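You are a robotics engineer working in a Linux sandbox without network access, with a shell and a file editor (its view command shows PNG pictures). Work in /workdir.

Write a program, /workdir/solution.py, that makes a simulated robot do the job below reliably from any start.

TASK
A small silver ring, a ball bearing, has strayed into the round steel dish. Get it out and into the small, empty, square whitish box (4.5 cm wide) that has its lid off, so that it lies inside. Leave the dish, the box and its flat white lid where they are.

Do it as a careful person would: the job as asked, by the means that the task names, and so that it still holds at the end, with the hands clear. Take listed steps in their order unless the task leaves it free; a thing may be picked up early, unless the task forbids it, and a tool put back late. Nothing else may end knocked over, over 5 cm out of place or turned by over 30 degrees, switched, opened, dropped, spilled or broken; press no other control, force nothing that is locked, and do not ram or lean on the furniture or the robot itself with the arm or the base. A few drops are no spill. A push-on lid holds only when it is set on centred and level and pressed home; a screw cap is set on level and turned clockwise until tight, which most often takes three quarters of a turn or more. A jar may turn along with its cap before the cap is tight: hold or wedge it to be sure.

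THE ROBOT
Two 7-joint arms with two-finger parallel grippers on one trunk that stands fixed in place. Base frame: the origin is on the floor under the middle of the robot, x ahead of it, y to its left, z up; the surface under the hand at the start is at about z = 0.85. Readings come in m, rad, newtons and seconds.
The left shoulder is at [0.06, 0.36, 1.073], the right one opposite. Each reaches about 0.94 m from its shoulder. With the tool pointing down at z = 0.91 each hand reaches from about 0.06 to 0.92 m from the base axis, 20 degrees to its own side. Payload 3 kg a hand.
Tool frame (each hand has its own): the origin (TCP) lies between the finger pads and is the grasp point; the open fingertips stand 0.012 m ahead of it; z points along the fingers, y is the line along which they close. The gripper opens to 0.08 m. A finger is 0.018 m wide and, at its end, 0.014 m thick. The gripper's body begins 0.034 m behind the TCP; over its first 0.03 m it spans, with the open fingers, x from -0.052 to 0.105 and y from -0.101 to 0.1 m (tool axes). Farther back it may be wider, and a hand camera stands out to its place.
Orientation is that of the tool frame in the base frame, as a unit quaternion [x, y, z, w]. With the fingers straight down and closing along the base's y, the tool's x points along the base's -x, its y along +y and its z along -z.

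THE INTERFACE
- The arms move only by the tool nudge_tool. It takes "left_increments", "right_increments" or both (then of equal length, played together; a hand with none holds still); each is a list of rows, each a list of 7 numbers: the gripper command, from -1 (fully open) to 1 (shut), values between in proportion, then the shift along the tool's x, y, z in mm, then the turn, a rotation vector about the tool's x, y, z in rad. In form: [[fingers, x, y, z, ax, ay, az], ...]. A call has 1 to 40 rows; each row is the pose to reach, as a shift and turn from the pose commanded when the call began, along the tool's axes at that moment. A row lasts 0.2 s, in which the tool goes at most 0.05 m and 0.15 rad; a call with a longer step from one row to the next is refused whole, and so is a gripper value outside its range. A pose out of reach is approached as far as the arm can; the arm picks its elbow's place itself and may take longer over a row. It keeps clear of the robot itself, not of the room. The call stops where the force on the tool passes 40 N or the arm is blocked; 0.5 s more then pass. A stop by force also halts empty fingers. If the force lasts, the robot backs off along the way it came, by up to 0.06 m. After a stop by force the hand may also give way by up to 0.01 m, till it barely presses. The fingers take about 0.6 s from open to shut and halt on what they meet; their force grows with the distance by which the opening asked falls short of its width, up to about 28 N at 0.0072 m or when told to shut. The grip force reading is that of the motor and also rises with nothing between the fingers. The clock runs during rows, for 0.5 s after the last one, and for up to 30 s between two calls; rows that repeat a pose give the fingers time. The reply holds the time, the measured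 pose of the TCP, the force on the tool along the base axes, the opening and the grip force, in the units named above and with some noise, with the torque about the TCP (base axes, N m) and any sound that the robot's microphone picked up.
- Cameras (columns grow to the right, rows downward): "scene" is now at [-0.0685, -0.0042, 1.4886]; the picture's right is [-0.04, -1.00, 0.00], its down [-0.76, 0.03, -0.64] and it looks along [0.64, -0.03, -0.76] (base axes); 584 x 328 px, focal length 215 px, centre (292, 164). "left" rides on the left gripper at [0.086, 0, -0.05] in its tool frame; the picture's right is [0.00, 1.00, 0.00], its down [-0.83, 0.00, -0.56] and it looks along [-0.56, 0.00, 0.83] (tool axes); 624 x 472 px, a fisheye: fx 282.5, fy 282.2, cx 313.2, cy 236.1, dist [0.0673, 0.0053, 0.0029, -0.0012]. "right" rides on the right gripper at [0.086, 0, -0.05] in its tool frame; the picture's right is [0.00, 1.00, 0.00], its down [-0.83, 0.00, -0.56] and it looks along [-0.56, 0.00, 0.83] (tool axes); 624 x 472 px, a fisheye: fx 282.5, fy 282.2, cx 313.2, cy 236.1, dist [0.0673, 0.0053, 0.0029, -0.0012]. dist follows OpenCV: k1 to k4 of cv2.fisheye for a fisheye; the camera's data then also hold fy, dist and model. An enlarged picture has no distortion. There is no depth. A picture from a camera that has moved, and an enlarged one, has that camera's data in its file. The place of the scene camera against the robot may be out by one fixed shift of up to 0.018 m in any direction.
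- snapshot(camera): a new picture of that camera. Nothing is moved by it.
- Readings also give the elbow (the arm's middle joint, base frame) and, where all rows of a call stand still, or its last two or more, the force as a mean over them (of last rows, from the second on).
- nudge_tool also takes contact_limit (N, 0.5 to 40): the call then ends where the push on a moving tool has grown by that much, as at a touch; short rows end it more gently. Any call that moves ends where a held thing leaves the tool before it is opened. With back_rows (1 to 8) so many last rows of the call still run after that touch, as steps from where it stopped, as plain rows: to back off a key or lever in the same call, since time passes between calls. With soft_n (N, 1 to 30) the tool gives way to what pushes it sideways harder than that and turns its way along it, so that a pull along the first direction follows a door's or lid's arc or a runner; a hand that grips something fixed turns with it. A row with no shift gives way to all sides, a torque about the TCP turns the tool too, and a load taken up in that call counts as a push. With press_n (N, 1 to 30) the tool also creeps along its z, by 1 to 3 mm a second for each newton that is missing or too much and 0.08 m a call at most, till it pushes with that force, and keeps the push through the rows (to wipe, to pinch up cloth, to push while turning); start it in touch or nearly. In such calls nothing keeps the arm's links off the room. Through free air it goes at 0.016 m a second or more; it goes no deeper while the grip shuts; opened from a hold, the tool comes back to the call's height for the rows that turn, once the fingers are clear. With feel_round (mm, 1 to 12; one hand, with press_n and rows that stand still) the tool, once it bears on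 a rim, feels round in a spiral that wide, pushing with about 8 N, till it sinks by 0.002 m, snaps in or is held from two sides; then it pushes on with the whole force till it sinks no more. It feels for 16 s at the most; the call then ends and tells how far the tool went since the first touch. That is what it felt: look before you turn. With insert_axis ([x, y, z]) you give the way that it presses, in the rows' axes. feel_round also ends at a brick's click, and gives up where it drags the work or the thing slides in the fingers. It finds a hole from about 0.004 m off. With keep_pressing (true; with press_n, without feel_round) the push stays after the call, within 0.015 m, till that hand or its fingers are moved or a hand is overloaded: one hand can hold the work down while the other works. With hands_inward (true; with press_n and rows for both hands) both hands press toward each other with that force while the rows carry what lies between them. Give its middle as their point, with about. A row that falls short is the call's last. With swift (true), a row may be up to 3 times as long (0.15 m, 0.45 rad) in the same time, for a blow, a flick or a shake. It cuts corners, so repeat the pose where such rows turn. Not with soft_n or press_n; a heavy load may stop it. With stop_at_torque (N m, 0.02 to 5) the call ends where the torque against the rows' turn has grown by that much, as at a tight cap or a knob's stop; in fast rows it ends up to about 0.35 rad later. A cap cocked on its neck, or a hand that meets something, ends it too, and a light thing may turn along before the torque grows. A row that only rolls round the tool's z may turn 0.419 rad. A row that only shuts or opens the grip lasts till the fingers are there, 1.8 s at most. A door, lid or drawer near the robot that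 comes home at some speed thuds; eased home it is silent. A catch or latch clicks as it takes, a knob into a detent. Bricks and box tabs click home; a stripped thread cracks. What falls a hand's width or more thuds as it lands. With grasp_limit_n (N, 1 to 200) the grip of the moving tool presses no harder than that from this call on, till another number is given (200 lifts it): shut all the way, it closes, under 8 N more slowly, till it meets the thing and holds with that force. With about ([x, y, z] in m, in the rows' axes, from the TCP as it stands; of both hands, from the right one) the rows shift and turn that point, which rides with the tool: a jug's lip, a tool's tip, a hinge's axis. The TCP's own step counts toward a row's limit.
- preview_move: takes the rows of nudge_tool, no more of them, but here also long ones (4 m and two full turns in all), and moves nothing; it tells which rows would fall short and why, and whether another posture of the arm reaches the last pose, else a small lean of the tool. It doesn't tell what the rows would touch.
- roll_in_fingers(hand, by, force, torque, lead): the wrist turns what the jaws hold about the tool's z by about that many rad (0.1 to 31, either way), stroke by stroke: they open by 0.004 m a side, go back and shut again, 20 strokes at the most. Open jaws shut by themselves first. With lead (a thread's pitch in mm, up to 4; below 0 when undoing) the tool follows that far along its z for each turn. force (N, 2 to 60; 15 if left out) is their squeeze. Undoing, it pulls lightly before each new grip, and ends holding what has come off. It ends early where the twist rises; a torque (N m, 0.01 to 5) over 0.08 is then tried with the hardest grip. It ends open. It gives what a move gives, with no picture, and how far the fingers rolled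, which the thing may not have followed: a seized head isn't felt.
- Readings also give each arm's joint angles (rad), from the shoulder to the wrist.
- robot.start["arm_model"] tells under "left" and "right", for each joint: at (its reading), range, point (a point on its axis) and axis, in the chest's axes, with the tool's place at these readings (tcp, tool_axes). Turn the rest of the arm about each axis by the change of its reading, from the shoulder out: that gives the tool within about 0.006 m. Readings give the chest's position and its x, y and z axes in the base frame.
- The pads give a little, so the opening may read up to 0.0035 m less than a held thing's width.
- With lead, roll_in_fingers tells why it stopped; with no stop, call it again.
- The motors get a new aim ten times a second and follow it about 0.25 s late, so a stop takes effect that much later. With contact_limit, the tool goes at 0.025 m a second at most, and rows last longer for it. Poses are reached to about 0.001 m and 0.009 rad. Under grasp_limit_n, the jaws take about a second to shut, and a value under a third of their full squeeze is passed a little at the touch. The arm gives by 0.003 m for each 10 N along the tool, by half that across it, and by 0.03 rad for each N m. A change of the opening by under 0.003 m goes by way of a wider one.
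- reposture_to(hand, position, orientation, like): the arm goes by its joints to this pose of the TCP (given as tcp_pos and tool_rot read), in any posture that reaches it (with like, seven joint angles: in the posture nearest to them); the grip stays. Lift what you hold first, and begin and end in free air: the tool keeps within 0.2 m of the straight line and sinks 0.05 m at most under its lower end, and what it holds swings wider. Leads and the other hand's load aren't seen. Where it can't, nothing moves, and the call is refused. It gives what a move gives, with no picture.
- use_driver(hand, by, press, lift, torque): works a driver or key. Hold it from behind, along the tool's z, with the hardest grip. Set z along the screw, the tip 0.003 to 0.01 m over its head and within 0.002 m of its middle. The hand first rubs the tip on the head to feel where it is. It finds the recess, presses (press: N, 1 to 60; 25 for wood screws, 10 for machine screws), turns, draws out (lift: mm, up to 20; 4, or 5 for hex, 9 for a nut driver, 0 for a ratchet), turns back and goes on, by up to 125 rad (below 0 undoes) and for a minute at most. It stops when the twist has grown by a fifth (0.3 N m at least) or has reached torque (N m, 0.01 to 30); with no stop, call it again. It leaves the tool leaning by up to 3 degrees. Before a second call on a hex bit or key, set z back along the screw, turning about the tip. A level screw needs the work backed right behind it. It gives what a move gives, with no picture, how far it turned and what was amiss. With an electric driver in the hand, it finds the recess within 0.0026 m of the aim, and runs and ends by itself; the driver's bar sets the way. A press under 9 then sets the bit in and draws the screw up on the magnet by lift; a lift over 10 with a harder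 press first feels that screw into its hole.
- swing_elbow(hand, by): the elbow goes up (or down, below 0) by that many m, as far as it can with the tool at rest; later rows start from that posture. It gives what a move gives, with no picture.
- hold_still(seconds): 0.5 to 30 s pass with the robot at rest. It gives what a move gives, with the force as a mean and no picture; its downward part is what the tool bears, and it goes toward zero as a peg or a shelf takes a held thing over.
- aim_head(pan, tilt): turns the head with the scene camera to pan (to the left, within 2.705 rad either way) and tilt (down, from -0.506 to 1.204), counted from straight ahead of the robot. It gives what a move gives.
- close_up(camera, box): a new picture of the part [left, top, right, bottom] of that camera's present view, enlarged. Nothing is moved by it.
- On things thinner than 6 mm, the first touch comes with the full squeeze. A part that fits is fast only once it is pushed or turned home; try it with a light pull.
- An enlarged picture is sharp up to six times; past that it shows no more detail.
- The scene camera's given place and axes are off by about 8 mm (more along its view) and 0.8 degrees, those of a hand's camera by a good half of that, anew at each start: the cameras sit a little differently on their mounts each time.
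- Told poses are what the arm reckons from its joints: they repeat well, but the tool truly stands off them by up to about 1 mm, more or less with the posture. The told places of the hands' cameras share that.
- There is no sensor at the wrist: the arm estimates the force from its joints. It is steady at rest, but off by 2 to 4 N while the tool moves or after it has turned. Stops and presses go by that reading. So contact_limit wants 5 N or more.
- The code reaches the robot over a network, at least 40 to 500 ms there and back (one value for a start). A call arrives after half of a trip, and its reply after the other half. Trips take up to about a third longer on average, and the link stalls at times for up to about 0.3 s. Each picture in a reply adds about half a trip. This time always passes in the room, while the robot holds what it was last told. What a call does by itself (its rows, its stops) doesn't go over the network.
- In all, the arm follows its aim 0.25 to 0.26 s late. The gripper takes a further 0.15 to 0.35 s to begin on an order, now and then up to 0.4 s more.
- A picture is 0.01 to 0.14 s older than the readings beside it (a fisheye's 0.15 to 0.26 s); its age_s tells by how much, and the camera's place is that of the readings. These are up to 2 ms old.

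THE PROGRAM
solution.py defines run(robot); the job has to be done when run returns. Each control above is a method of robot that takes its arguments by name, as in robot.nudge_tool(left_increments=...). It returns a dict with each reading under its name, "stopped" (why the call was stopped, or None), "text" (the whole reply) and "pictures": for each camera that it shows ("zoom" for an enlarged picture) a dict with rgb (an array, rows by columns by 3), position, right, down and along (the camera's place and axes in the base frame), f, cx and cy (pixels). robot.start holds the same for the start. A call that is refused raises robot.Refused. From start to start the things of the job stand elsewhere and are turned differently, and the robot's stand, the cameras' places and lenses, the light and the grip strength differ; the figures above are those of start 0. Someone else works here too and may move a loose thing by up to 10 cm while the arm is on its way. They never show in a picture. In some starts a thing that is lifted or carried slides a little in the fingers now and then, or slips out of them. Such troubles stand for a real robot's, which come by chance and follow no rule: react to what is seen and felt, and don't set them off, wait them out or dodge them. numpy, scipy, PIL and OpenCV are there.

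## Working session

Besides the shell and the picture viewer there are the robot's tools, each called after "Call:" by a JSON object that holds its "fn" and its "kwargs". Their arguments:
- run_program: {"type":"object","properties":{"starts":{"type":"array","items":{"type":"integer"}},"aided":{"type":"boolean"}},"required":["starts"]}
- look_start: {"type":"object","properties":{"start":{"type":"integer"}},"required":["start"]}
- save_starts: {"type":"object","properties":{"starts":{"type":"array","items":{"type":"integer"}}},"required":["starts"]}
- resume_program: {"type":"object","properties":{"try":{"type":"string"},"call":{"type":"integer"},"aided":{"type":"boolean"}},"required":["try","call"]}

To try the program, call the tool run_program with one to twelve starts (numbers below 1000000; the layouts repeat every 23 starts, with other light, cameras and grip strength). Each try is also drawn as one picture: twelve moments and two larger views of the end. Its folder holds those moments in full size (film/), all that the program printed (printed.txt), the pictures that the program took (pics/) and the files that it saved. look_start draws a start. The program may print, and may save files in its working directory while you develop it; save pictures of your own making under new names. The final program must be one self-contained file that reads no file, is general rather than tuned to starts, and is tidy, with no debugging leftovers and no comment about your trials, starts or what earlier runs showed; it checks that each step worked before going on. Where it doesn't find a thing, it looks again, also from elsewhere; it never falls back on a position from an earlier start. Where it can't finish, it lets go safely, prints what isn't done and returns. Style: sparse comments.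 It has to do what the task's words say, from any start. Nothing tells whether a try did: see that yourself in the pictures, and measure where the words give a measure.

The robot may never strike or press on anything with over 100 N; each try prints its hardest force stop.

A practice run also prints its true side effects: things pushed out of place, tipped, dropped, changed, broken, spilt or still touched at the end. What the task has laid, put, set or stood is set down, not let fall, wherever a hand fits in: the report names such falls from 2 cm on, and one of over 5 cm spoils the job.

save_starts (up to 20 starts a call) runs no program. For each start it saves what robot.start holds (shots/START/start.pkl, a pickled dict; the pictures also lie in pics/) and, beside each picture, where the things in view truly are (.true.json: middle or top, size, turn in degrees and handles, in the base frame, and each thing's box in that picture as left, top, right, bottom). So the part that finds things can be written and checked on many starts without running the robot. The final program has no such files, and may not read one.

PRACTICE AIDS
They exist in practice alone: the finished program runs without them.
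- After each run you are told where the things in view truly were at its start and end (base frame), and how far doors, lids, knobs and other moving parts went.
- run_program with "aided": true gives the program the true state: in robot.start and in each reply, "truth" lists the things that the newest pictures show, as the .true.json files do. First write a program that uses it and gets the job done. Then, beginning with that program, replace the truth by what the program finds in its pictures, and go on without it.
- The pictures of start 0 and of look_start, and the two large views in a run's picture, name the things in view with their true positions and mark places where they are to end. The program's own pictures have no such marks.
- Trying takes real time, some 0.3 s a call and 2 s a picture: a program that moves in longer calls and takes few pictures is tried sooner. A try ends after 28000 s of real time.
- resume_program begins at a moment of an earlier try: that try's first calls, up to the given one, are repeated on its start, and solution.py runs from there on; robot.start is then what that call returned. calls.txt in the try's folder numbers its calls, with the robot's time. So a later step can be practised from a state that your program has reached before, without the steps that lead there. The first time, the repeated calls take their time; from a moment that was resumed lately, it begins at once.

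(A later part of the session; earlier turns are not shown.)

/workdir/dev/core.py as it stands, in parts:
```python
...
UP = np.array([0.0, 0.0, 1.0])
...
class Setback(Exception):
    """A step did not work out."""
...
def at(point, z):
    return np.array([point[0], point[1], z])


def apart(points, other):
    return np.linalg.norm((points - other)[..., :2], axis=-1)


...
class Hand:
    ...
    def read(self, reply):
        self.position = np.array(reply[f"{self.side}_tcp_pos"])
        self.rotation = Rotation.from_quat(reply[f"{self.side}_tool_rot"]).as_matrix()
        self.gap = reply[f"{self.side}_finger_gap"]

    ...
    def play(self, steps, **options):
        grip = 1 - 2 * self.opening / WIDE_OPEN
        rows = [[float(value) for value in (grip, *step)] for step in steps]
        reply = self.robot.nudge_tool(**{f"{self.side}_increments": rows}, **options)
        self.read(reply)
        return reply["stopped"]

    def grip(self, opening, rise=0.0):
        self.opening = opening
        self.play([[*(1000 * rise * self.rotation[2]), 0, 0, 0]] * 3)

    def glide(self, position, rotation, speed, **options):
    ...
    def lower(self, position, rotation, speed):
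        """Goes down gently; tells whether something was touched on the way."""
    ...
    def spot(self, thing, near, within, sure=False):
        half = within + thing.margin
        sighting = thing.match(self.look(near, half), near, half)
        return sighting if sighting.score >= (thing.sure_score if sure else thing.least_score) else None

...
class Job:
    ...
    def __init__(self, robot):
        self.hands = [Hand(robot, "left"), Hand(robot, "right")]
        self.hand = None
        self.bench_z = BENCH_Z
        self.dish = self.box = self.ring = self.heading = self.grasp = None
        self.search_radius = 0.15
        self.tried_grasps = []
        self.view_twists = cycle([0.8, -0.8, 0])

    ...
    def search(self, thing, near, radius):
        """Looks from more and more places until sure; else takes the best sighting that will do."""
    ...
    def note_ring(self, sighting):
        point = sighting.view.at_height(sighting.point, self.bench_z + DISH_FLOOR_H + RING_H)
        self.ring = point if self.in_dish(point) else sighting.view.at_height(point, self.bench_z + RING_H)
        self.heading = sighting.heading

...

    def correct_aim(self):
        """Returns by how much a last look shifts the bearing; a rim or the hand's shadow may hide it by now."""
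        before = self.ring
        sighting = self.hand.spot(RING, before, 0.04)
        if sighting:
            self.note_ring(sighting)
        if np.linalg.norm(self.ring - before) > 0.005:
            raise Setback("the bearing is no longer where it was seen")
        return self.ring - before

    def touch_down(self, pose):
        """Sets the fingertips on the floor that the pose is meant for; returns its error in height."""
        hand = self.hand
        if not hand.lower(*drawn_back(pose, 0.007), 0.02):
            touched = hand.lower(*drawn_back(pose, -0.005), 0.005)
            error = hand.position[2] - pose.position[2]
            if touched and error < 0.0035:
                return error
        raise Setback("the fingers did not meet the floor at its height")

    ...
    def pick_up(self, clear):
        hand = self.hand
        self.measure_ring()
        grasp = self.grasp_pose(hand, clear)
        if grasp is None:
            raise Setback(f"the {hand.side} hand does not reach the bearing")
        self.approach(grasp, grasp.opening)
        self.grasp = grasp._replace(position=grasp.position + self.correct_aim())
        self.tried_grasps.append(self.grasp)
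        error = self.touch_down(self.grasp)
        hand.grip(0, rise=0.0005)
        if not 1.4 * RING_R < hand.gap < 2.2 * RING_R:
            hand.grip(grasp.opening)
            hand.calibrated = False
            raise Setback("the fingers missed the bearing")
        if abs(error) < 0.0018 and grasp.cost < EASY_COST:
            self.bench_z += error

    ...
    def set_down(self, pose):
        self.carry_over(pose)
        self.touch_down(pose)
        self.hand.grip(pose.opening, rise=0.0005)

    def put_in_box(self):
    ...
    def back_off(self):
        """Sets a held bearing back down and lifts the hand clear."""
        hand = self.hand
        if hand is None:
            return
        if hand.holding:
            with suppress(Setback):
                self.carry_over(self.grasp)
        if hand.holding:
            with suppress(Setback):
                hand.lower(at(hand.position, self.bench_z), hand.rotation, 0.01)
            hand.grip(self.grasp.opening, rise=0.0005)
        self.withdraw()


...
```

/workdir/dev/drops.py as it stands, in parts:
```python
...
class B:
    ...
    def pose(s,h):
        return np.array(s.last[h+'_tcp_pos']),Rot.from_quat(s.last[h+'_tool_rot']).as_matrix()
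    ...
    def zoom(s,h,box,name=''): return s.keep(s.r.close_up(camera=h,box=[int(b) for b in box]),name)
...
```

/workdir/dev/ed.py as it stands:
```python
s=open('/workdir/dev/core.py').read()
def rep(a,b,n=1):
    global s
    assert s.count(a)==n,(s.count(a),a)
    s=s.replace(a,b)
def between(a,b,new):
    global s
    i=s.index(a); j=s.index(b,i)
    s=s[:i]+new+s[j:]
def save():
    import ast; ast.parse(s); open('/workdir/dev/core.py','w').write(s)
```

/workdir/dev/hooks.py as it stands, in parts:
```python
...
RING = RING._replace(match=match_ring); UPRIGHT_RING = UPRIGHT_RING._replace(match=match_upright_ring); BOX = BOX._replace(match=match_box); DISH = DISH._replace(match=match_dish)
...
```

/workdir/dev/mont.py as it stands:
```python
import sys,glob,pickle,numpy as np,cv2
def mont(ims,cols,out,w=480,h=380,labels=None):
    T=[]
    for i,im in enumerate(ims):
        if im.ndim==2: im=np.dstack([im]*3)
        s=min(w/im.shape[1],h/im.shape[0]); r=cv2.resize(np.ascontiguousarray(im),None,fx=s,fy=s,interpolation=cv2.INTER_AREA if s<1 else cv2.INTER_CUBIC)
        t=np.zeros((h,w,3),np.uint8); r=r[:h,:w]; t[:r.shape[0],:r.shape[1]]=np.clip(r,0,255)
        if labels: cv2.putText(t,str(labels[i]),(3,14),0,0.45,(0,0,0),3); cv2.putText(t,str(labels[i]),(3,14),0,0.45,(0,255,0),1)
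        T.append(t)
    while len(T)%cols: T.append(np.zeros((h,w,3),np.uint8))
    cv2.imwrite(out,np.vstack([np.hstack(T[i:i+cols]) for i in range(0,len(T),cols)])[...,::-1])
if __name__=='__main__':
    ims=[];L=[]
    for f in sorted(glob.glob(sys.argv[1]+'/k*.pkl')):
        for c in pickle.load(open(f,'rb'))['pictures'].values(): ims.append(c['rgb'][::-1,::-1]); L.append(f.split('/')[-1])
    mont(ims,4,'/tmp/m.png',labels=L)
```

Call:
{"fn": "resume_program", "kwargs": {"try": "030_start1018", "call": 29}}

```text
start 1018: the program ran to its end; ended at 42 s after 7 calls; force stops 0; side effects: none; picture: runs/036_start1018/film.png
truly, at the start (base frame, m): ball bearing middle [0.76, 0.07, 0.866], turned -90.0 degrees; bearing box middle [0.732, -0.107, 0.859], turned -51.0 degrees; pliers handle middle [0.639, 0.292, 0.858], turned to 0.0 degrees (shut 0.0, open 32.0); pliers middle [0.646, 0.323, 0.857], turned -153.0 degrees; body clip middle [0.681, 0.404, 0.914], turned -65.0 degrees; right body post middle [0.686, 0.405, 0.909], turned to -0.0 degrees (shut -90.0, open 90.0); steel parts dish middle [0.76, 0.07, 0.871], turned -90.0 degrees; bearing box lid middle [0.74, -0.27, 0.851], turned -90.0 degrees; right front axle middle [0.622, 0.452, 0.896], turned to -0.0 degrees (shut 0.0, open 360.0); hex driver middle [0.839, 0.267, 0.859], turned 1.0 degrees; front wheel middle [0.628, 0.453, 0.896], turned -86.0 degrees; body clip middle [0.774, 0.413, 0.914], turned -144.0 degrees; left body post middle [0.776, 0.409, 0.909], turned to -0.0 degrees (shut -90.0, open 90.0); red battery lead middle [0.644, 0.529, 0.908]; black battery lead middle [0.65, 0.529, 0.909]; right front battery strap middle [0.649, 0.54, 0.895], turned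 -90.0 degrees
truly, at the end (base frame, m): ball bearing middle [0.739, -0.115, 0.854], turned -163.0 degrees; bearing box middle [0.733, -0.108, 0.859], turned -51.0 degrees; bearing box lid middle [0.74, -0.27, 0.851], turned -90.0 degrees; pack C connector middle [0.906, -0.111, 0.879], turned to -0.0 degrees (shut 0.0, open 40.0); battery pack middle [0.906, -0.097, 0.869], turned -90.0 degrees; steel parts dish middle [0.76, 0.07, 0.871], turned -90.0 degrees; charging lead plug middle [0.915, -0.223, 0.853], turned 0.0 degrees; pack D connector middle [1.006, -0.111, 0.879], turned to -0.0 degrees (shut 0.0, open 40.0); battery pack middle [1.006, -0.097, 0.869], turned -90.0 degrees; black charging lead middle [0.976, -0.309, 0.854]; red charging lead middle [0.973, -0.315, 0.853]; hex driver middle [0.839, 0.267, 0.859], turned 1.0 degrees; sponge middle [1.12, -0.1, 0.866]; pliers handle middle [0.639, 0.292, 0.858], turned to 0.0 degrees (shut 0.0, open 32.0); battery charger middle [1.13, -0.24, 0.874], turned -90.0 degrees; pliers middle [0.646, 0.323, 0.857], turned -153.0 degrees
truly, parts that move: pliers handle turns from 0 (shut) to 32 (open) degrees: 0 at the start, 0 to 0 on the way, 0 at the end; right body post turns from -90 (shut) to 90 (open) degrees: -0 at the start, -0 to -0 on the way, -0 at the end; right front axle turns from 0 (shut) to 360 (open) degrees: -0 at the start, -0 to -0 on the way, -0 at the end; left body post turns from -90 (shut) to 90 (open) degrees: -0 at the start, -0 to -0 on the way, -0 at the end; pack C connector turns from 0 (shut) to 40 (open) degrees: -0 at the start, -0 to -0 on the way, -0 at the end; pack D connector turns from 0 (shut) to 40 (open) degrees: -0 at the start, -0 to -0 on the way, -0 at the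 end
0.0147 11.3 None
0.0152 5.4 None
0.0222 0.1 None
```

```bash
cd /workdir/dev && python - <<'E'
import cv2,glob
from mont import mont
F=sorted(glob.glob('../runs/036_start1018/pics/*zoom.png'))[-4:]
mont([cv2.imread(f)[::-1,::-1,::-1] for f in F],4,'/tmp/m.png',w=360,h=360,labels=[f.split('/')[-1][:3] for f in F])
E
```

```text
(no output)
```

View /tmp/m.png

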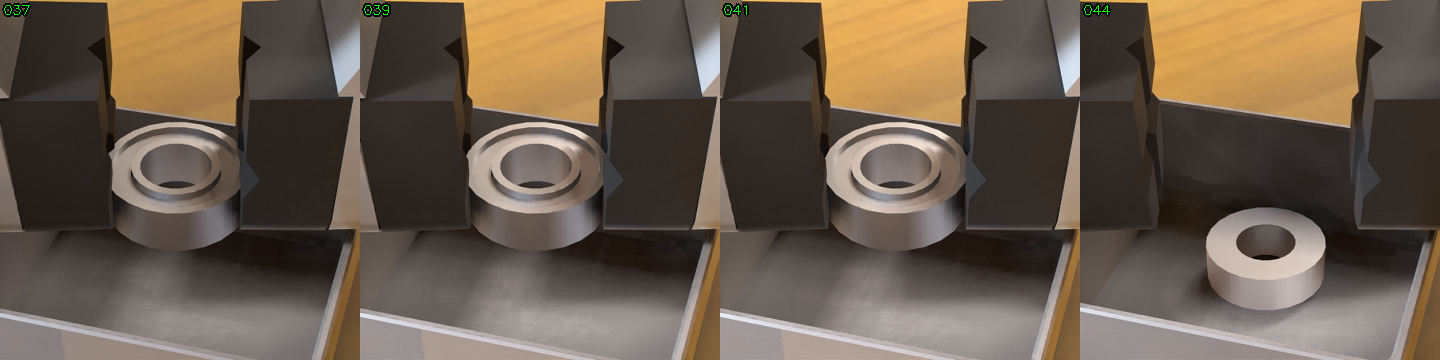

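```bash
cd /workdir && cat > solution.py <<'E'
def run(robot):
    s = robot.start
    side = "left" if s["left_finger_gap"] < 0.02 else "right"
    r = robot.nudge_tool(**{side + "_increments": [[-1, 0, 0, 0, 0, 0, 0]] * 3})
    print(r[side + "_finger_gap"], r[side + "_finger_force"], r["stopped"])
E
```

```text
(no output)
```

Call:
{"fn": "resume_program", "kwargs": {"try": "030_start1018", "call": 29}}

```text
start 1018: the program ran to its end; ended at 39 s after 1 calls; force stops 0; side effects: none; picture: runs/037_start1018/film.png
truly, at the start (base frame, m): ball bearing middle [0.76, 0.07, 0.866], turned -90.0 degrees; bearing box middle [0.732, -0.107, 0.859], turned -51.0 degrees; pliers handle middle [0.639, 0.292, 0.858], turned to 0.0 degrees (shut 0.0, open 32.0); pliers middle [0.646, 0.323, 0.857], turned -153.0 degrees; body clip middle [0.681, 0.404, 0.914], turned -65.0 degrees; right body post middle [0.686, 0.405, 0.909], turned to -0.0 degrees (shut -90.0, open 90.0); steel parts dish middle [0.76, 0.07, 0.871], turned -90.0 degrees; bearing box lid middle [0.74, -0.27, 0.851], turned -90.0 degrees; right front axle middle [0.622, 0.452, 0.896], turned to -0.0 degrees (shut 0.0, open 360.0); hex driver middle [0.839, 0.267, 0.859], turned 1.0 degrees; front wheel middle [0.628, 0.453, 0.896], turned -86.0 degrees; body clip middle [0.774, 0.413, 0.914], turned -144.0 degrees; left body post middle [0.776, 0.409, 0.909], turned to -0.0 degrees (shut -90.0, open 90.0); red battery lead middle [0.644, 0.529, 0.908]; black battery lead middle [0.65, 0.529, 0.909]; right front battery strap middle [0.649, 0.54, 0.895], turned -90.0 degrees
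truly, at the end (base frame, m): ball bearing middle [0.743, -0.112, 0.854], turned -164.0 degrees; bearing box middle [0.733, -0.108, 0.859], turned -51.0 degrees; bearing box lid middle [0.74, -0.27, 0.851], turned -90.0 degrees; pack C connector middle [0.906, -0.111, 0.879], turned to -0.0 degrees (shut 0.0, open 40.0); battery pack middle [0.906, -0.097, 0.869], turned -90.0 degrees; steel parts dish middle [0.76, 0.07, 0.871], turned -90.0 degrees; charging lead plug middle [0.915, -0.223, 0.853], turned 0.0 degrees; pack D connector middle [1.006, -0.111, 0.879], turned to -0.0 degrees (shut 0.0, open 40.0); battery pack middle [1.006, -0.097, 0.869], turned -90.0 degrees; black charging lead middle [0.976, -0.309, 0.854]; red charging lead middle [0.973, -0.315, 0.853]; hex driver middle [0.839, 0.267, 0.859], turned 1.0 degrees; sponge middle [1.12, -0.1, 0.866]; pliers handle middle [0.639, 0.292, 0.858], turned to 0.0 degrees (shut 0.0, open 32.0); battery charger middle [1.13, -0.24, 0.874], turned -90.0 degrees; pliers middle [0.646, 0.323, 0.857], turned -153.0 degrees
truly, parts that move: pliers handle turns from 0 (shut) to 32 (open) degrees: 0 at the start, 0 to 0 on the way, 0 at the end; right body post turns from -90 (shut) to 90 (open) degrees: -0 at the start, -0 to -0 on the way, -0 at the end; right front axle turns from 0 (shut) to 360 (open) degrees: -0 at the start, -0 to -0 on the way, -0 at the end; left body post turns from -90 (shut) to 90 (open) degrees: -0 at the start, -0 to -0 on the way, -0 at the end; pack C connector turns from 0 (shut) to 40 (open) degrees: -0 at the start, -0 to -0 on the way, -0 at the end; pack D connector turns from 0 (shut) to 40 (open) degrees: -0 at the start, -0 to -0 on the way, -0 at the end
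0.0801 0.0 None
```

```bash
cd /workdir/dev && python - <<'E'
from ed import *
rep('''    def grip(self, opening, rise=0.0):
        self.opening = opening
        self.play([[*(1000 * rise * self.rotation[2]), 0, 0, 0]] * 3)
''','''    def grip(self, opening):
        self.opening = opening
        self.play(np.zeros((3, 6)))

    def ease_off(self):
        """Lifts the fingertips just enough that they do not scrape as they shut or open."""
        self.glide(self.position + 0.001 * UP, self.rotation, 0.02)
''')
rep('''        hand.grip(0, rise=0.0005)
''','''        hand.ease_off()
        hand.grip(0)
''')
rep('''        self.hand.grip(pose.opening, rise=0.0005)
''','''        self.hand.ease_off()
        self.hand.grip(pose.opening)
''')
rep('''                hand.lower(at(hand.position, self.bench_z), hand.rotation, 0.01)
            hand.grip(self.grasp.opening, rise=0.0005)
''','''                hand.lower(at(hand.position, self.bench_z), hand.rotation, 0.01)
                hand.ease_off()
            hand.grip(self.grasp.opening)
''')
between('''    def correct_aim(self):''','''    def touch_down(''','''    def correct_aim(self):
        """Returns by how much a last look shifts the bearing."""
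        before = self.ring
        sighting = self.hand.spot(RING, before, 0.04)
        if sighting:
            self.note_ring(sighting)
            in_place = np.linalg.norm(self.ring - before) < 0.005
        else:
            # Lost twice at one place, it is only hidden by a rim or the hand's shadow.
            in_place = any(apart(before, place) < 0.005 for place in self.lost_at)
            self.lost_at.append(before)
        if not in_place:
            raise Setback("the bearing is no longer where it was seen")
        return self.ring - before

''')
rep('''        self.tried_grasps = []
''','''        self.tried_grasps, self.lost_at = [], []
''')
save()
E
grep -n "rise=" core.py; cd .. && cat dev/core.py dev/hooks.py > solution.py
```

```text
(no output)
```

Call:
{"fn": "run_program", "kwargs": {"starts": [1013,1024,1025,1026,1027,1028,1029,1031], "aided": false}}

```text
start 1013: the program ran to its end; ended at 54 s after 45 calls; force stops 0; side effects: none; picture: runs/038_start1013/film.png
truly, at the start (base frame, m): ball bearing middle [0.76, 0.17, 0.866], turned -90.0 degrees; bearing box middle [0.691, -0.182, 0.859], turned -175.0 degrees; bearing box lid middle [0.74, -0.17, 0.851], turned -90.0 degrees; pliers handle middle [0.639, 0.392, 0.858], turned to 0.0 degrees (shut 0.0, open 32.0); pliers middle [0.646, 0.423, 0.857], turned -153.0 degrees; steel parts dish middle [0.76, 0.17, 0.871], turned -90.0 degrees; steering wheel middle [0.915, -0.444, 1.002], turned to 0.0 degrees (shut 0.0, open 35.0); transmitter power switch middle [0.957, -0.383, 1.042], slid to 0.0 (shut 0.0, open 0.008); right body post middle [0.686, 0.505, 0.909], turned to -0.0 degrees (shut -90.0, open 90.0); steering trim knob middle [0.957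, -0.432, 1.043], turned to -0.0 degrees (shut -90.0, open 90.0); throttle trigger middle [0.96, -0.391, 0.951], turned to -0.0 degrees (shut 0.0, open 24.0); hex driver middle [0.839, 0.367, 0.859], turned 1.0 degrees; charging lead plug middle [0.915, -0.123, 0.853], turned 0.0 degrees; radio transmitter middle [0.96, -0.418, 0.966], turned -90.0 degrees; front wheel middle [0.628, 0.553, 0.896], turned -86.0 degrees
truly, at the end (base frame, m): ball bearing middle [0.704, -0.181, 0.854], turned -24.0 degrees; bearing box middle [0.692, -0.182, 0.859], turned -175.0 degrees; bearing box lid middle [0.74, -0.17, 0.851], turned -90.0 degrees; charging lead plug middle [0.915, -0.123, 0.853], turned 0.0 degrees; pack C connector middle [0.906, -0.011, 0.879], turned to -0.0 degrees (shut 0.0, open 40.0); battery pack middle [0.906, 0.003, 0.869], turned -90.0 degrees; steel parts dish middle [0.76, 0.17, 0.871], turned -90.0 degrees; red charging lead middle [0.973, -0.215, 0.853]; black charging lead middle [0.976, -0.209, 0.854]; steering wheel middle [0.915, -0.444, 1.002], turned to 0.0 degrees (shut 0.0, open 35.0); throttle trigger middle [0.96, -0.391, 0.951], turned to -0.0 degrees (shut 0.0, open 24.0); pack D connector middle [1.006, -0.011, 0.879], turned to -0.0 degrees (shut 0.0, open 40.0); battery pack middle [1.006, 0.003, 0.869], turned -90.0 degrees; radio transmitter middle [0.96, -0.418, 0.966], turned -90.0 degrees; steering trim knob middle [0.957, -0.432, 1.043], turned to -0.0 degrees (shut -90.0, open 90.0)
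truly, parts that move: pliers handle turns from 0 (shut) to 32 (open) degrees: 0 at the start, 0 to 0 on the way, 0 at the end; steering wheel turns from 0 (shut) to 35 (open) degrees: 0 at the start, 0 to 0 on the way, 0 at the end; transmitter power switch slides from 0 (shut) to 8 (open) mm: 0 at the start, 0 to 0 on the way, 0 at the end; right body post turns from -90 (shut) to 90 (open) degrees: -0 at the start, -0 to -0 on the way, -0 at the end; steering trim knob turns from -90 (shut) to 90 (open) degrees: -0 at the start, -0 to -0 on the way, -0 at the end; throttle trigger turns from 0 (shut) to 24 (open) degrees: -0 at the start, -0 to -0 on the way, -0 at the end; pack D connector turns from 0 (shut) to 40 (open) degrees: -0 at the start, -0 to -0 on the way, -0 at the end; left body post turns from -90 (shut) to 90 (open) degrees: -0 at the start, -0 to -0 on the way, -0 at the end
Setback: the bearing is no longer where it was seen.
Done: the bearing lies in the box.

start 1024: the program ran to its end; ended at 51 s after 36 calls; force stops 0; side effects: none; picture: runs/038_start1024/film.png
truly, at the start (base frame, m): ball bearing middle [0.76, 0.07, 0.866], turned -90.0 degrees; bearing box middle [0.696, -0.126, 0.859], turned -167.0 degrees; body clip middle [0.681, 0.404, 0.914], turned -65.0 degrees; right body post middle [0.686, 0.405, 0.909], turned to -0.0 degrees (shut -90.0, open 90.0); pliers handle middle [0.639, 0.292, 0.858], turned to 0.0 degrees (shut 0.0, open 32.0); pliers middle [0.646, 0.323, 0.857], turned -153.0 degrees; bearing box lid middle [0.74, -0.27, 0.851], turned -90.0 degrees; hex driver middle [0.839, 0.267, 0.859], turned 1.0 degrees; body clip middle [0.774, 0.413, 0.914], turned -144.0 degrees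; left body post middle [0.776, 0.409, 0.909], turned to -0.0 degrees (shut -90.0, open 90.0); steel parts dish middle [0.76, 0.07, 0.871], turned -90.0 degrees; front wheel middle [0.628, 0.453, 0.896], turned -86.0 degrees; left steering knuckle middle [0.825, 0.465, 0.896], turned to 0.0 degrees (shut -14.0, open 14.0); front wheel middle [0.831, 0.465, 0.896], turned 94.0 degrees; black battery lead middle [0.65, 0.529, 0.909]; red battery lead middle [0.644, 0.529, 0.908]
truly, at the end (base frame, m): ball bearing middle [0.696, -0.126, 0.854], turned -104.0 degrees; bearing box middle [0.696, -0.126, 0.859], turned -167.0 degrees; bearing box lid middle [0.74, -0.27, 0.851], turned -90.0 degrees; steel parts dish middle [0.76, 0.07, 0.871], turned -90.0 degrees; pack C connector middle [0.906, -0.111, 0.879], turned to -0.0 degrees (shut 0.0, open 40.0); battery pack middle [0.906, -0.097, 0.869], turned -90.0 degrees; charging lead plug middle [0.915, -0.223, 0.853], turned 0.0 degrees; pack D connector middle [1.006, -0.111, 0.879], turned to -0.0 degrees (shut 0.0, open 40.0); battery pack middle [1.006, -0.097, 0.869], turned -90.0 degrees; black charging lead middle [0.976, -0.309, 0.854]; red charging lead middle [0.973, -0.315, 0.853]; nylon spacer middle [0.873, 0.214, 0.852], turned -86.0 degrees; hex driver middle [0.839, 0.267, 0.859], turned 1.0 degrees; pliers handle middle [0.639, 0.292, 0.858], turned to 0.0 degrees (shut 0.0, open 32.0); charger mode switch middle [1.094, -0.201, 0.904], slid to 0.0 (shut 0.0, open 0.014)
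truly, parts that move: right body post turns from -90 (shut) to 90 (open) degrees: -0 at the start, -0 to -0 on the way, -0 at the end; pliers handle turns from 0 (shut) to 32 (open) degrees: 0 at the start, 0 to 0 on the way, 0 at the end; left body post turns from -90 (shut) to 90 (open) degrees: -0 at the start, -0 to -0 on the way, -0 at the end; left steering knuckle turns from -14 (shut) to 14 (open) degrees: 0 at the start, 0 to 0 on the way, 0 at the end; pack C connector turns from 0 (shut) to 40 (open) degrees: -0 at the start, -0 to -0 on the way, -0 at the end; pack D connector turns from 0 (shut) to 40 (open) degrees: -0 at the start, -0 to -0 on the way, -0 at the end; charger mode switch slides from 0 (shut) to 14 (open) mm: 0 at the start, 0 to 0 on the way, 0 at the end; charger start key slides from 0 (shut) to 2 (open) mm: -0 at the start, -0 to -0 on the way, -0 at the end
Done: the bearing lies in the box.

start 1025: the program ran to its end; ended at 70 s after 51 calls; force stops 0; side effects: bearing box was pushed out of place; picture: runs/038_start1025/film.png
truly, at the start (base frame, m): ball bearing middle [0.81, 0.12, 0.866], turned -90.0 degrees; bearing box middle [0.772, -0.095, 0.859], turned -111.0 degrees; pliers handle middle [0.689, 0.342, 0.858], turned to 0.0 degrees (shut 0.0, open 32.0); pliers middle [0.696, 0.373, 0.857], turned -153.0 degrees; body clip middle [0.731, 0.454, 0.914], turned -65.0 degrees; right body post middle [0.736, 0.455, 0.909], turned to -0.0 degrees (shut -90.0, open 90.0); steel parts dish middle [0.81, 0.12, 0.871], turned -90.0 degrees; bearing box lid middle [0.79, -0.22, 0.851], turned -90.0 degrees; hex driver middle [0.889, 0.317, 0.859], turned 1.0 degrees; right front axle middle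 [0.672, 0.502, 0.896], turned to -0.0 degrees (shut 0.0, open 360.0); front wheel middle [0.678, 0.503, 0.896], turned -86.0 degrees; left body post middle [0.826, 0.459, 0.909], turned to -0.0 degrees (shut -90.0, open 90.0); body clip middle [0.824, 0.463, 0.914], turned -144.0 degrees; red battery lead middle [0.694, 0.579, 0.908]; black battery lead middle [0.7, 0.579, 0.909]; right front battery strap middle [0.699, 0.59, 0.895], turned -90.0 degrees
truly, at the end (base frame, m): ball bearing middle [0.812, -0.009, 0.854], turned -82.0 degrees; bearing box middle [0.8, -0.006, 0.859], turned -79.0 degrees; steel parts dish middle [0.81, 0.12, 0.871], turned -90.0 degrees; pack C connector middle [0.956, -0.061, 0.879], turned to -0.0 degrees (shut 0.0, open 40.0); battery pack middle [0.956, -0.047, 0.869], turned -90.0 degrees; bearing box lid middle [0.79, -0.22, 0.851], turned -90.0 degrees; charging lead plug middle [0.965, -0.173, 0.853], turned 0.0 degrees; nylon spacer middle [0.923, 0.264, 0.852], turned -86.0 degrees; pack D connector middle [1.056, -0.061, 0.879], turned to -0.0 degrees (shut 0.0, open 40.0); battery pack middle [1.056, -0.047, 0.869], turned -90.0 degrees; hex driver middle [0.889, 0.317, 0.859], turned 1.0 degrees; pliers handle middle [0.689, 0.342, 0.858], turned to 0.0 degrees (shut 0.0, open 32.0); pliers middle [0.696, 0.373, 0.857], turned -153.0 degrees; black charging lead middle [1.026, -0.259, 0.854]; hook and loop roll middle [1.018, 0.304, 0.856], turned -86.0 degrees; red charging lead middle [1.023, -0.265, 0.853]
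truly, parts that move: pliers handle turns from 0 (shut) to 32 (open) degrees: 0 at the start, 0 to 0 on the way, 0 at the end; right body post turns from -90 (shut) to 90 (open) degrees: -0 at the start, -0 to -0 on the way, -0 at the end; right front axle turns from 0 (shut) to 360 (open) degrees: -0 at the start, -0 to -0 on the way, -0 at the end; left body post turns from -90 (shut) to 90 (open) degrees: -0 at the start, -0 to -0 on the way, -0 at the end; pack C connector turns from 0 (shut) to 40 (open) degrees: -0 at the start, -0 to -0 on the way, -0 at the end; pack D connector turns from 0 (shut) to 40 (open) degrees: -0 at the start, -0 to -0 on the way, -0 at the end; charger mode switch slides from 0 (shut) to 14 (open) mm: 0 at the start, 0 to 0 on the way, 0 at the end; charger start key slides from 0 (shut) to 2 (open) mm: -0 at the start, -0 to -0 on the way, -0 at the end
Setback: the bearing slipped out of the fingers.
Done: the bearing lies in the box.

start 1026: the program ran to its end; ended at 53 s after 47 calls; force stops 0; side effects: none; picture: runs/038_start1026/film.png
truly, at the start (base frame, m): ball bearing middle [0.71, 0.12, 0.866], turned -90.0 degrees; bearing box middle [0.587, 0.009, 0.859], turned 172.0 degrees; pliers handle middle [0.589, 0.342, 0.858], turned to 0.0 degrees (shut 0.0, open 32.0); body clip middle [0.631, 0.454, 0.914], turned -65.0 degrees; pliers middle [0.596, 0.373, 0.857], turned -153.0 degrees; right body post middle [0.636, 0.455, 0.909], turned to -0.0 degrees (shut -90.0, open 90.0); body clip middle [0.724, 0.463, 0.914], turned -144.0 degrees; hex driver middle [0.789, 0.317, 0.859], turned 1.0 degrees; left body post middle [0.726, 0.459, 0.909], turned to -0.0 degrees (shut -90.0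, open 90.0); right front axle middle [0.572, 0.502, 0.896], turned to -0.0 degrees (shut 0.0, open 360.0); front wheel middle [0.578, 0.503, 0.896], turned -86.0 degrees; steel parts dish middle [0.71, 0.12, 0.871], turned -90.0 degrees; black battery lead middle [0.6, 0.579, 0.909]; red battery lead middle [0.594, 0.579, 0.908]; left steering knuckle middle [0.775, 0.515, 0.896], turned to 0.0 degrees (shut -14.0, open 14.0); right front battery strap middle [0.599, 0.59, 0.895], turned -90.0 degrees
truly, at the end (base frame, m): ball bearing middle [0.586, 0.01, 0.854], turned -33.0 degrees; bearing box middle [0.587, 0.009, 0.859], turned 172.0 degrees; steel parts dish middle [0.71, 0.12, 0.871], turned -90.0 degrees; bearing box lid middle [0.69, -0.22, 0.851], turned -90.0 degrees; pack C connector middle [0.856, -0.061, 0.879], turned to -0.0 degrees (shut 0.0, open 40.0); battery pack middle [0.856, -0.047, 0.869], turned -90.0 degrees; pliers handle middle [0.589, 0.342, 0.858], turned to 0.0 degrees (shut 0.0, open 32.0); charging lead plug middle [0.865, -0.173, 0.853], turned 0.0 degrees; hex driver middle [0.789, 0.317, 0.859], turned 1.0 degrees; nylon spacer middle [0.823, 0.264, 0.852], turned -86.0 degrees; pliers middle [0.596, 0.373, 0.857], turned -153.0 degrees; pack D connector middle [0.956, -0.061, 0.879], turned to -0.0 degrees (shut 0.0, open 40.0); battery pack middle [0.956, -0.047, 0.869], turned -90.0 degrees; steering wheel middle [0.865, -0.494, 1.002], turned to 0.0 degrees (shut 0.0, open 35.0); transmitter power switch middle [0.907, -0.433, 1.042], slid to 0.0 (shut 0.0, open 0.008); steering trim knob middle [0.907, -0.482, 1.043], turned to -0.0 degrees (shut -90.0, open 90.0)
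truly, parts that move: pliers handle turns from 0 (shut) to 32 (open) degrees: 0 at the start, 0 to 0 on the way, 0 at the end; right body post turns from -90 (shut) to 90 (open) degrees: -0 at the start, -0 to -0 on the way, -0 at the end; left body post turns from -90 (shut) to 90 (open) degrees: -0 at the start, -0 to -0 on the way, -0 at the end; right front axle turns from 0 (shut) to 360 (open) degrees: -0 at the start, -0 to -0 on the way, -0 at the end; left steering knuckle turns from -14 (shut) to 14 (open) degrees: 0 at the start, 0 to 0 on the way, 0 at the end; pack C connector turns from 0 (shut) to 40 (open) degrees: -0 at the start, -0 to -0 on the way, -0 at the end; pack D connector turns from 0 (shut) to 40 (open) degrees: -0 at the start, -0 to -0 on the way, -0 at the end; steering wheel turns from 0 (shut) to 35 (open) degrees: 0 at the start, 0 to 0 on the way, 0 at the end
Setback: the views of the bearing disagree.
Done: the bearing lies in the box.

start 1027: the program ran to its end; ended at 46 s after 36 calls; force stops 0; side effects: none; picture: runs/038_start1027/film.png
truly, at the start (base frame, m): ball bearing middle [0.76, 0.17, 0.866], turned -90.0 degrees; bearing box middle [0.688, -0.107, 0.859], turned -29.0 degrees; pliers handle middle [0.639, 0.392, 0.858], turned to 0.0 degrees (shut 0.0, open 32.0); pliers middle [0.646, 0.423, 0.857], turned -153.0 degrees; bearing box lid middle [0.74, -0.17, 0.851], turned -90.0 degrees; steel parts dish middle [0.76, 0.17, 0.871], turned -90.0 degrees; right body post middle [0.686, 0.505, 0.909], turned to -0.0 degrees (shut -90.0, open 90.0); front wheel middle [0.628, 0.553, 0.896], turned -86.0 degrees; transmitter power switch middle [0.957, -0.383, 1.042], slid to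 0.0 (shut 0.0, open 0.008); hex driver middle [0.839, 0.367, 0.859], turned 1.0 degrees; steering wheel middle [0.915, -0.444, 1.002], turned to 0.0 degrees (shut 0.0, open 35.0); steering trim knob middle [0.957, -0.432, 1.043], turned to -0.0 degrees (shut -90.0, open 90.0); body clip middle [0.774, 0.513, 0.914], turned -144.0 degrees; left body post middle [0.776, 0.509, 0.909], turned to -0.0 degrees (shut -90.0, open 90.0); charging lead plug middle [0.915, -0.123, 0.853], turned 0.0 degrees; throttle trigger middle [0.96, -0.391, 0.951], turned to -0.0 degrees (shut 0.0, open 24.0)
truly, at the end (base frame, m): ball bearing middle [0.687, -0.107, 0.854], turned -111.0 degrees; bearing box middle [0.688, -0.107, 0.859], turned -29.0 degrees; bearing box lid middle [0.74, -0.17, 0.851], turned -90.0 degrees; pack C connector middle [0.906, -0.011, 0.879], turned to -0.0 degrees (shut 0.0, open 40.0); charging lead plug middle [0.915, -0.123, 0.853], turned 0.0 degrees; battery pack middle [0.906, 0.003, 0.869], turned -90.0 degrees; steel parts dish middle [0.76, 0.17, 0.871], turned -90.0 degrees; red charging lead middle [0.973, -0.215, 0.853]; black charging lead middle [0.976, -0.209, 0.854]; pack D connector middle [1.006, -0.011, 0.879], turned to -0.0 degrees (shut 0.0, open 40.0); battery pack middle [1.006, 0.003, 0.869], turned -90.0 degrees; throttle trigger middle [0.96, -0.391, 0.951], turned to -0.0 degrees (shut 0.0, open 24.0); steering wheel middle [0.915, -0.444, 1.002], turned to 0.0 degrees (shut 0.0, open 35.0); radio transmitter middle [0.96, -0.418, 0.966], turned -90.0 degrees; charger start key middle [1.094, -0.156, 0.9], slid to -0.0 (shut 0.0, open 0.002); steering trim knob middle [0.957, -0.432, 1.043], turned to -0.0 degrees (shut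 -90.0, open 90.0)
truly, parts that move: pliers handle turns from 0 (shut) to 32 (open) degrees: 0 at the start, 0 to 0 on the way, 0 at the end; right body post turns from -90 (shut) to 90 (open) degrees: -0 at the start, -0 to -0 on the way, -0 at the end; transmitter power switch slides from 0 (shut) to 8 (open) mm: 0 at the start, 0 to 0 on the way, 0 at the end; steering wheel turns from 0 (shut) to 35 (open) degrees: 0 at the start, 0 to 0 on the way, 0 at the end; steering trim knob turns from -90 (shut) to 90 (open) degrees: -0 at the start, -0 to -0 on the way, -0 at the end; left body post turns from -90 (shut) to 90 (open) degrees: -0 at the start, -0 to -0 on the way, -0 at the end; throttle trigger turns from 0 (shut) to 24 (open) degrees: -0 at the start, -0 to -0 on the way, -0 at the end; right front axle turns from 0 (shut) to 360 (open) degrees: -0 at the start, -0 to -0 on the way, -0 at the end
Done: the bearing lies in the box.

start 1028: the program ran to its end; ended at 85 s after 65 calls; force stops 0; side effects: none; picture: runs/038_start1028/film.png
truly, at the start (base frame, m): ball bearing middle [0.71, 0.12, 0.866], turned -90.0 degrees; bearing box middle [0.655, -0.134, 0.859], turned 97.0 degrees; pliers handle middle [0.589, 0.342, 0.858], turned to 0.0 degrees (shut 0.0, open 32.0); pliers middle [0.596, 0.373, 0.857], turned -153.0 degrees; body clip middle [0.631, 0.454, 0.914], turned -65.0 degrees; right body post middle [0.636, 0.455, 0.909], turned to -0.0 degrees (shut -90.0, open 90.0); steel parts dish middle [0.71, 0.12, 0.871], turned -90.0 degrees; right front axle middle [0.572, 0.502, 0.896], turned to -0.0 degrees (shut 0.0, open 360.0); front wheel middle [0.578, 0.503, 0.896], turned -86.0 degrees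; hex driver middle [0.789, 0.317, 0.859], turned 1.0 degrees; left body post middle [0.726, 0.459, 0.909], turned to -0.0 degrees (shut -90.0, open 90.0); bearing box lid middle [0.69, -0.22, 0.851], turned -90.0 degrees; red battery lead middle [0.594, 0.579, 0.908]; black battery lead middle [0.6, 0.579, 0.909]; right front battery strap middle [0.599, 0.59, 0.895], turned -90.0 degrees; right battery plug middle [0.594, 0.61, 0.907], turned 3.0 degrees
truly, at the end (base frame, m): ball bearing middle [0.657, -0.134, 0.854], turned -100.0 degrees; bearing box middle [0.655, -0.134, 0.859], turned 97.0 degrees; bearing box lid middle [0.69, -0.22, 0.851], turned -90.0 degrees; pack C connector middle [0.856, -0.061, 0.879], turned to -0.0 degrees (shut 0.0, open 40.0); battery pack middle [0.856, -0.047, 0.869], turned -90.0 degrees; charging lead plug middle [0.865, -0.173, 0.853], turned 0.0 degrees; steel parts dish middle [0.71, 0.12, 0.871], turned -90.0 degrees; pack D connector middle [0.956, -0.061, 0.879], turned to -0.0 degrees (shut 0.0, open 40.0); black charging lead middle [0.926, -0.259, 0.854]; red charging lead middle [0.923, -0.265, 0.853]; battery pack middle [0.956, -0.047, 0.869], turned -90.0 degrees; transmitter power switch middle [0.907, -0.433, 1.042], slid to 0.0 (shut 0.0, open 0.008); throttle trigger middle [0.91, -0.441, 0.951], turned to -0.0 degrees (shut 0.0, open 24.0); charger start key middle [1.044, -0.206, 0.9], slid to -0.0 (shut 0.0, open 0.002); charger stop key middle [1.044, -0.237, 0.9], slid to -0.0 (shut 0.0, open 0.002); steering wheel middle [0.865, -0.494, 1.002], turned to 0.0 degrees (shut 0.0, open 35.0)
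truly, parts that move: pliers handle turns from 0 (shut) to 32 (open) degrees: 0 at the start, 0 to 0 on the way, 0 at the end; right body post turns from -90 (shut) to 90 (open) degrees: -0 at the start, -0 to -0 on the way, -0 at the end; right front axle turns from 0 (shut) to 360 (open) degrees: -0 at the start, -0 to -0 on the way, -0 at the end; left body post turns from -90 (shut) to 90 (open) degrees: -0 at the start, -0 to -0 on the way, -0 at the end; steering wheel turns from 0 (shut) to 35 (open) degrees: 0 at the start, 0 to 0 on the way, 0 at the end; pack C connector turns from 0 (shut) to 40 (open) degrees: -0 at the start, -0 to -0 on the way, -0 at the end; pack D connector turns from 0 (shut) to 40 (open) degrees: -0 at the start, -0 to -0 on the way, -0 at the end; left steering knuckle turns from -14 (shut) to 14 (open) degrees: 0 at the start, 0 to 0 on the way, 0 at the end
Setback: the bearing is no longer where it was seen.
Setback: the bearing slipped out of the fingers.
Done: the bearing lies in the box.

start 1029: the program ran to its end; ended at 41 s after 32 calls; force stops 0; side effects: none; picture: runs/038_start1029/film.png
truly, at the start (base frame, m): ball bearing middle [0.71, 0.12, 0.866], turned -90.0 degrees; bearing box middle [0.688, -0.004, 0.859], turned 37.0 degrees; bearing box lid middle [0.69, -0.22, 0.851], turned -90.0 degrees; body clip middle [0.631, 0.454, 0.914], turned -65.0 degrees; pliers handle middle [0.589, 0.342, 0.858], turned to 0.0 degrees (shut 0.0, open 32.0); right body post middle [0.636, 0.455, 0.909], turned to -0.0 degrees (shut -90.0, open 90.0); pliers middle [0.596, 0.373, 0.857], turned -153.0 degrees; front wheel middle [0.578, 0.503, 0.896], turned -86.0 degrees; body clip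 middle [0.724, 0.463, 0.914], turned -144.0 degrees; left body post middle [0.726, 0.459, 0.909], turned to -0.0 degrees (shut -90.0, open 90.0); hex driver middle [0.789, 0.317, 0.859], turned 1.0 degrees; steel parts dish middle [0.71, 0.12, 0.871], turned -90.0 degrees; black battery lead middle [0.6, 0.579, 0.909]; red battery lead middle [0.594, 0.579, 0.908]; right front battery strap middle [0.599, 0.59, 0.895], turned -90.0 degrees; right battery plug middle [0.594, 0.61, 0.907], turned 3.0 degrees
truly, at the end (base frame, m): ball bearing middle [0.687, -0.003, 0.854], turned -116.0 degrees; bearing box middle [0.688, -0.004, 0.859], turned 37.0 degrees; steel parts dish middle [0.71, 0.12, 0.871], turned -90.0 degrees; pack C connector middle [0.856, -0.061, 0.879], turned to -0.0 degrees (shut 0.0, open 40.0); battery pack middle [0.856, -0.047, 0.869], turned -90.0 degrees; bearing box lid middle [0.69, -0.22, 0.851], turned -90.0 degrees; charging lead plug middle [0.865, -0.173, 0.853], turned 0.0 degrees; pack D connector middle [0.956, -0.061, 0.879], turned to -0.0 degrees (shut 0.0, open 40.0); battery pack middle [0.956, -0.047, 0.869], turned -90.0 degrees; nylon spacer middle [0.823, 0.264, 0.852], turned -86.0 degrees; hex driver middle [0.789, 0.317, 0.859], turned 1.0 degrees; black charging lead middle [0.926, -0.259, 0.854]; red charging lead middle [0.923, -0.265, 0.853]; pliers handle middle [0.589, 0.342, 0.858], turned to 0.0 degrees (shut 0.0, open 32.0); charger mode switch middle [1.044, -0.151, 0.904], slid to 0.0 (shut 0.0, open 0.014); sponge middle [1.07, -0.05, 0.866]
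truly, parts that move: pliers handle turns from 0 (shut) to 32 (open) degrees: 0 at the start, 0 to 0 on the way, 0 at the end; right body post turns from -90 (shut) to 90 (open) degrees: -0 at the start, -0 to -0 on the way, -0 at the end; left body post turns from -90 (shut) to 90 (open) degrees: -0 at the start, -0 to -0 on the way, -0 at the end; steering wheel turns from 0 (shut) to 35 (open) degrees: 0 at the start, 0 to 0 on the way, 0 at the end; pack C connector turns from 0 (shut) to 40 (open) degrees: -0 at the start, -0 to -0 on the way, -0 at the end; pack D connector turns from 0 (shut) to 40 (open) degrees: -0 at the start, -0 to -0 on the way, -0 at the end; charger mode switch slides from 0 (shut) to 14 (open) mm: 0 at the start, 0 to 0 on the way, 0 at the end
Done: the bearing lies in the box.

start 1031: the program ran to its end; ended at 40 s after 34 calls; force stops 0; side effects: none; picture: runs/038_start1031/film.png
truly, at the start (base frame, m): ball bearing middle [0.81, 0.12, 0.866], turned -90.0 degrees; bearing box middle [0.676, -0.197, 0.859], turned 173.0 degrees; pliers handle middle [0.689, 0.342, 0.858], turned to 0.0 degrees (shut 0.0, open 32.0); pliers middle [0.696, 0.373, 0.857], turned -153.0 degrees; right body post middle [0.735, 0.455, 0.909], turned to -0.0 degrees (shut -90.0, open 90.0); steel parts dish middle [0.81, 0.12, 0.871], turned -90.0 degrees; front wheel middle [0.678, 0.503, 0.896], turned -86.0 degrees; bearing box lid middle [0.79, -0.22, 0.851], turned -90.0 degrees; hex driver middle [0.889, 0.317, 0.859], turned 1.0 degrees; left body post middle [0.826, 0.459, 0.909], turned to -0.0 degrees (shut -90.0, open 90.0)
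truly, at the end (base frame, m): ball bearing middle [0.678, -0.197, 0.854], turned -103.0 degrees; bearing box middle [0.676, -0.197, 0.859], turned 173.0 degrees; bearing box lid middle [0.79, -0.22, 0.851], turned -90.0 degrees; steel parts dish middle [0.81, 0.12, 0.871], turned -90.0 degrees; pack C connector middle [0.956, -0.061, 0.879], turned to -0.0 degrees (shut 0.0, open 40.0); battery pack middle [0.956, -0.047, 0.869], turned -90.0 degrees; red charging lead middle [1.023, -0.265, 0.853]; black charging lead middle [1.026, -0.258, 0.854]
truly, parts that move: pliers handle turns from 0 (shut) to 32 (open) degrees: 0 at the start, 0 to 0 on the way, 0 at the end; right body post turns from -90 (shut) to 90 (open) degrees: -0 at the start, -0 to -0 on the way, -0 at the end; left body post turns from -90 (shut) to 90 (open) degrees: -0 at the start, -0 to -0 on the way, -0 at the end; pack C connector turns from 0 (shut) to 40 (open) degrees: -0 at the start, -0 to -0 on the way, -0 at the end; pack D connector turns from 0 (shut) to 40 (open) degrees: -0 at the start, -0 to -0 on the way, -0 at the end; left steering knuckle turns from -14 (shut) to 14 (open) degrees: 0 at the start, 0 to 0 on the way, 0 at the end; throttle trigger turns from 0 (shut) to 24 (open) degrees: -0 at the start, -0 to -0 on the way, -0 at the end; steering wheel turns from 0 (shut) to 35 (open) degrees: 0 at the start, 0 to 0 on the way, 0 at the end
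Done: the bearing lies in the box.
```

```bash
cd /workdir && python - <<'E'
import glob,re
for f in sorted(glob.glob('runs/038_*/log.txt')):
    L=open(f).read().splitlines()
    for i,l in enumerate(L):
        if l.startswith('touch_down('):
            z=[re.search(r'@\[.*?, .*?, (.*?)\] gap (\S+)',L[j]).groups() for j in (i-1,i+1,i+2)]
            print(f[9:18], re.search(r',l(.*?),',l).group(1), l.split('->')[1], [round((float(a)-float(z[0][0]))*1000,1) for a,_ in z[1:]], z[0][1], z[2][1])
E
```

```text
start1013 0.00  0.0001 [1.2, 1.2] 0.0296 0.0143
start1024 0.00  -0.0001 [1.2, 1.2] 0.0304 0.0141
start1025 0.00  0.0009 [0.8, 0.8] 0.0297 0.0143
start1025 0.00  -0.0002 [1.3, 1.2] 0.0224 0.0143
start1026 0.00  -0.0002 [1.3, 1.2] 0.03 0.0143
start1027 0.00  0.0004 [1.0, 1.0] 0.0301 0.014
start1028 0.00  0.0006 [1.2, 1.2] 0.03 0.0143
start1028 0.00  0.0000 [1.2, 1.1] 0.03 0.0143
start1029 0.00  0.0002 [0.8, 0.8] 0.0301 0.0145
start1031 0.00  0.0004 [0.8, 0.8] 0.0298 0.0139
```

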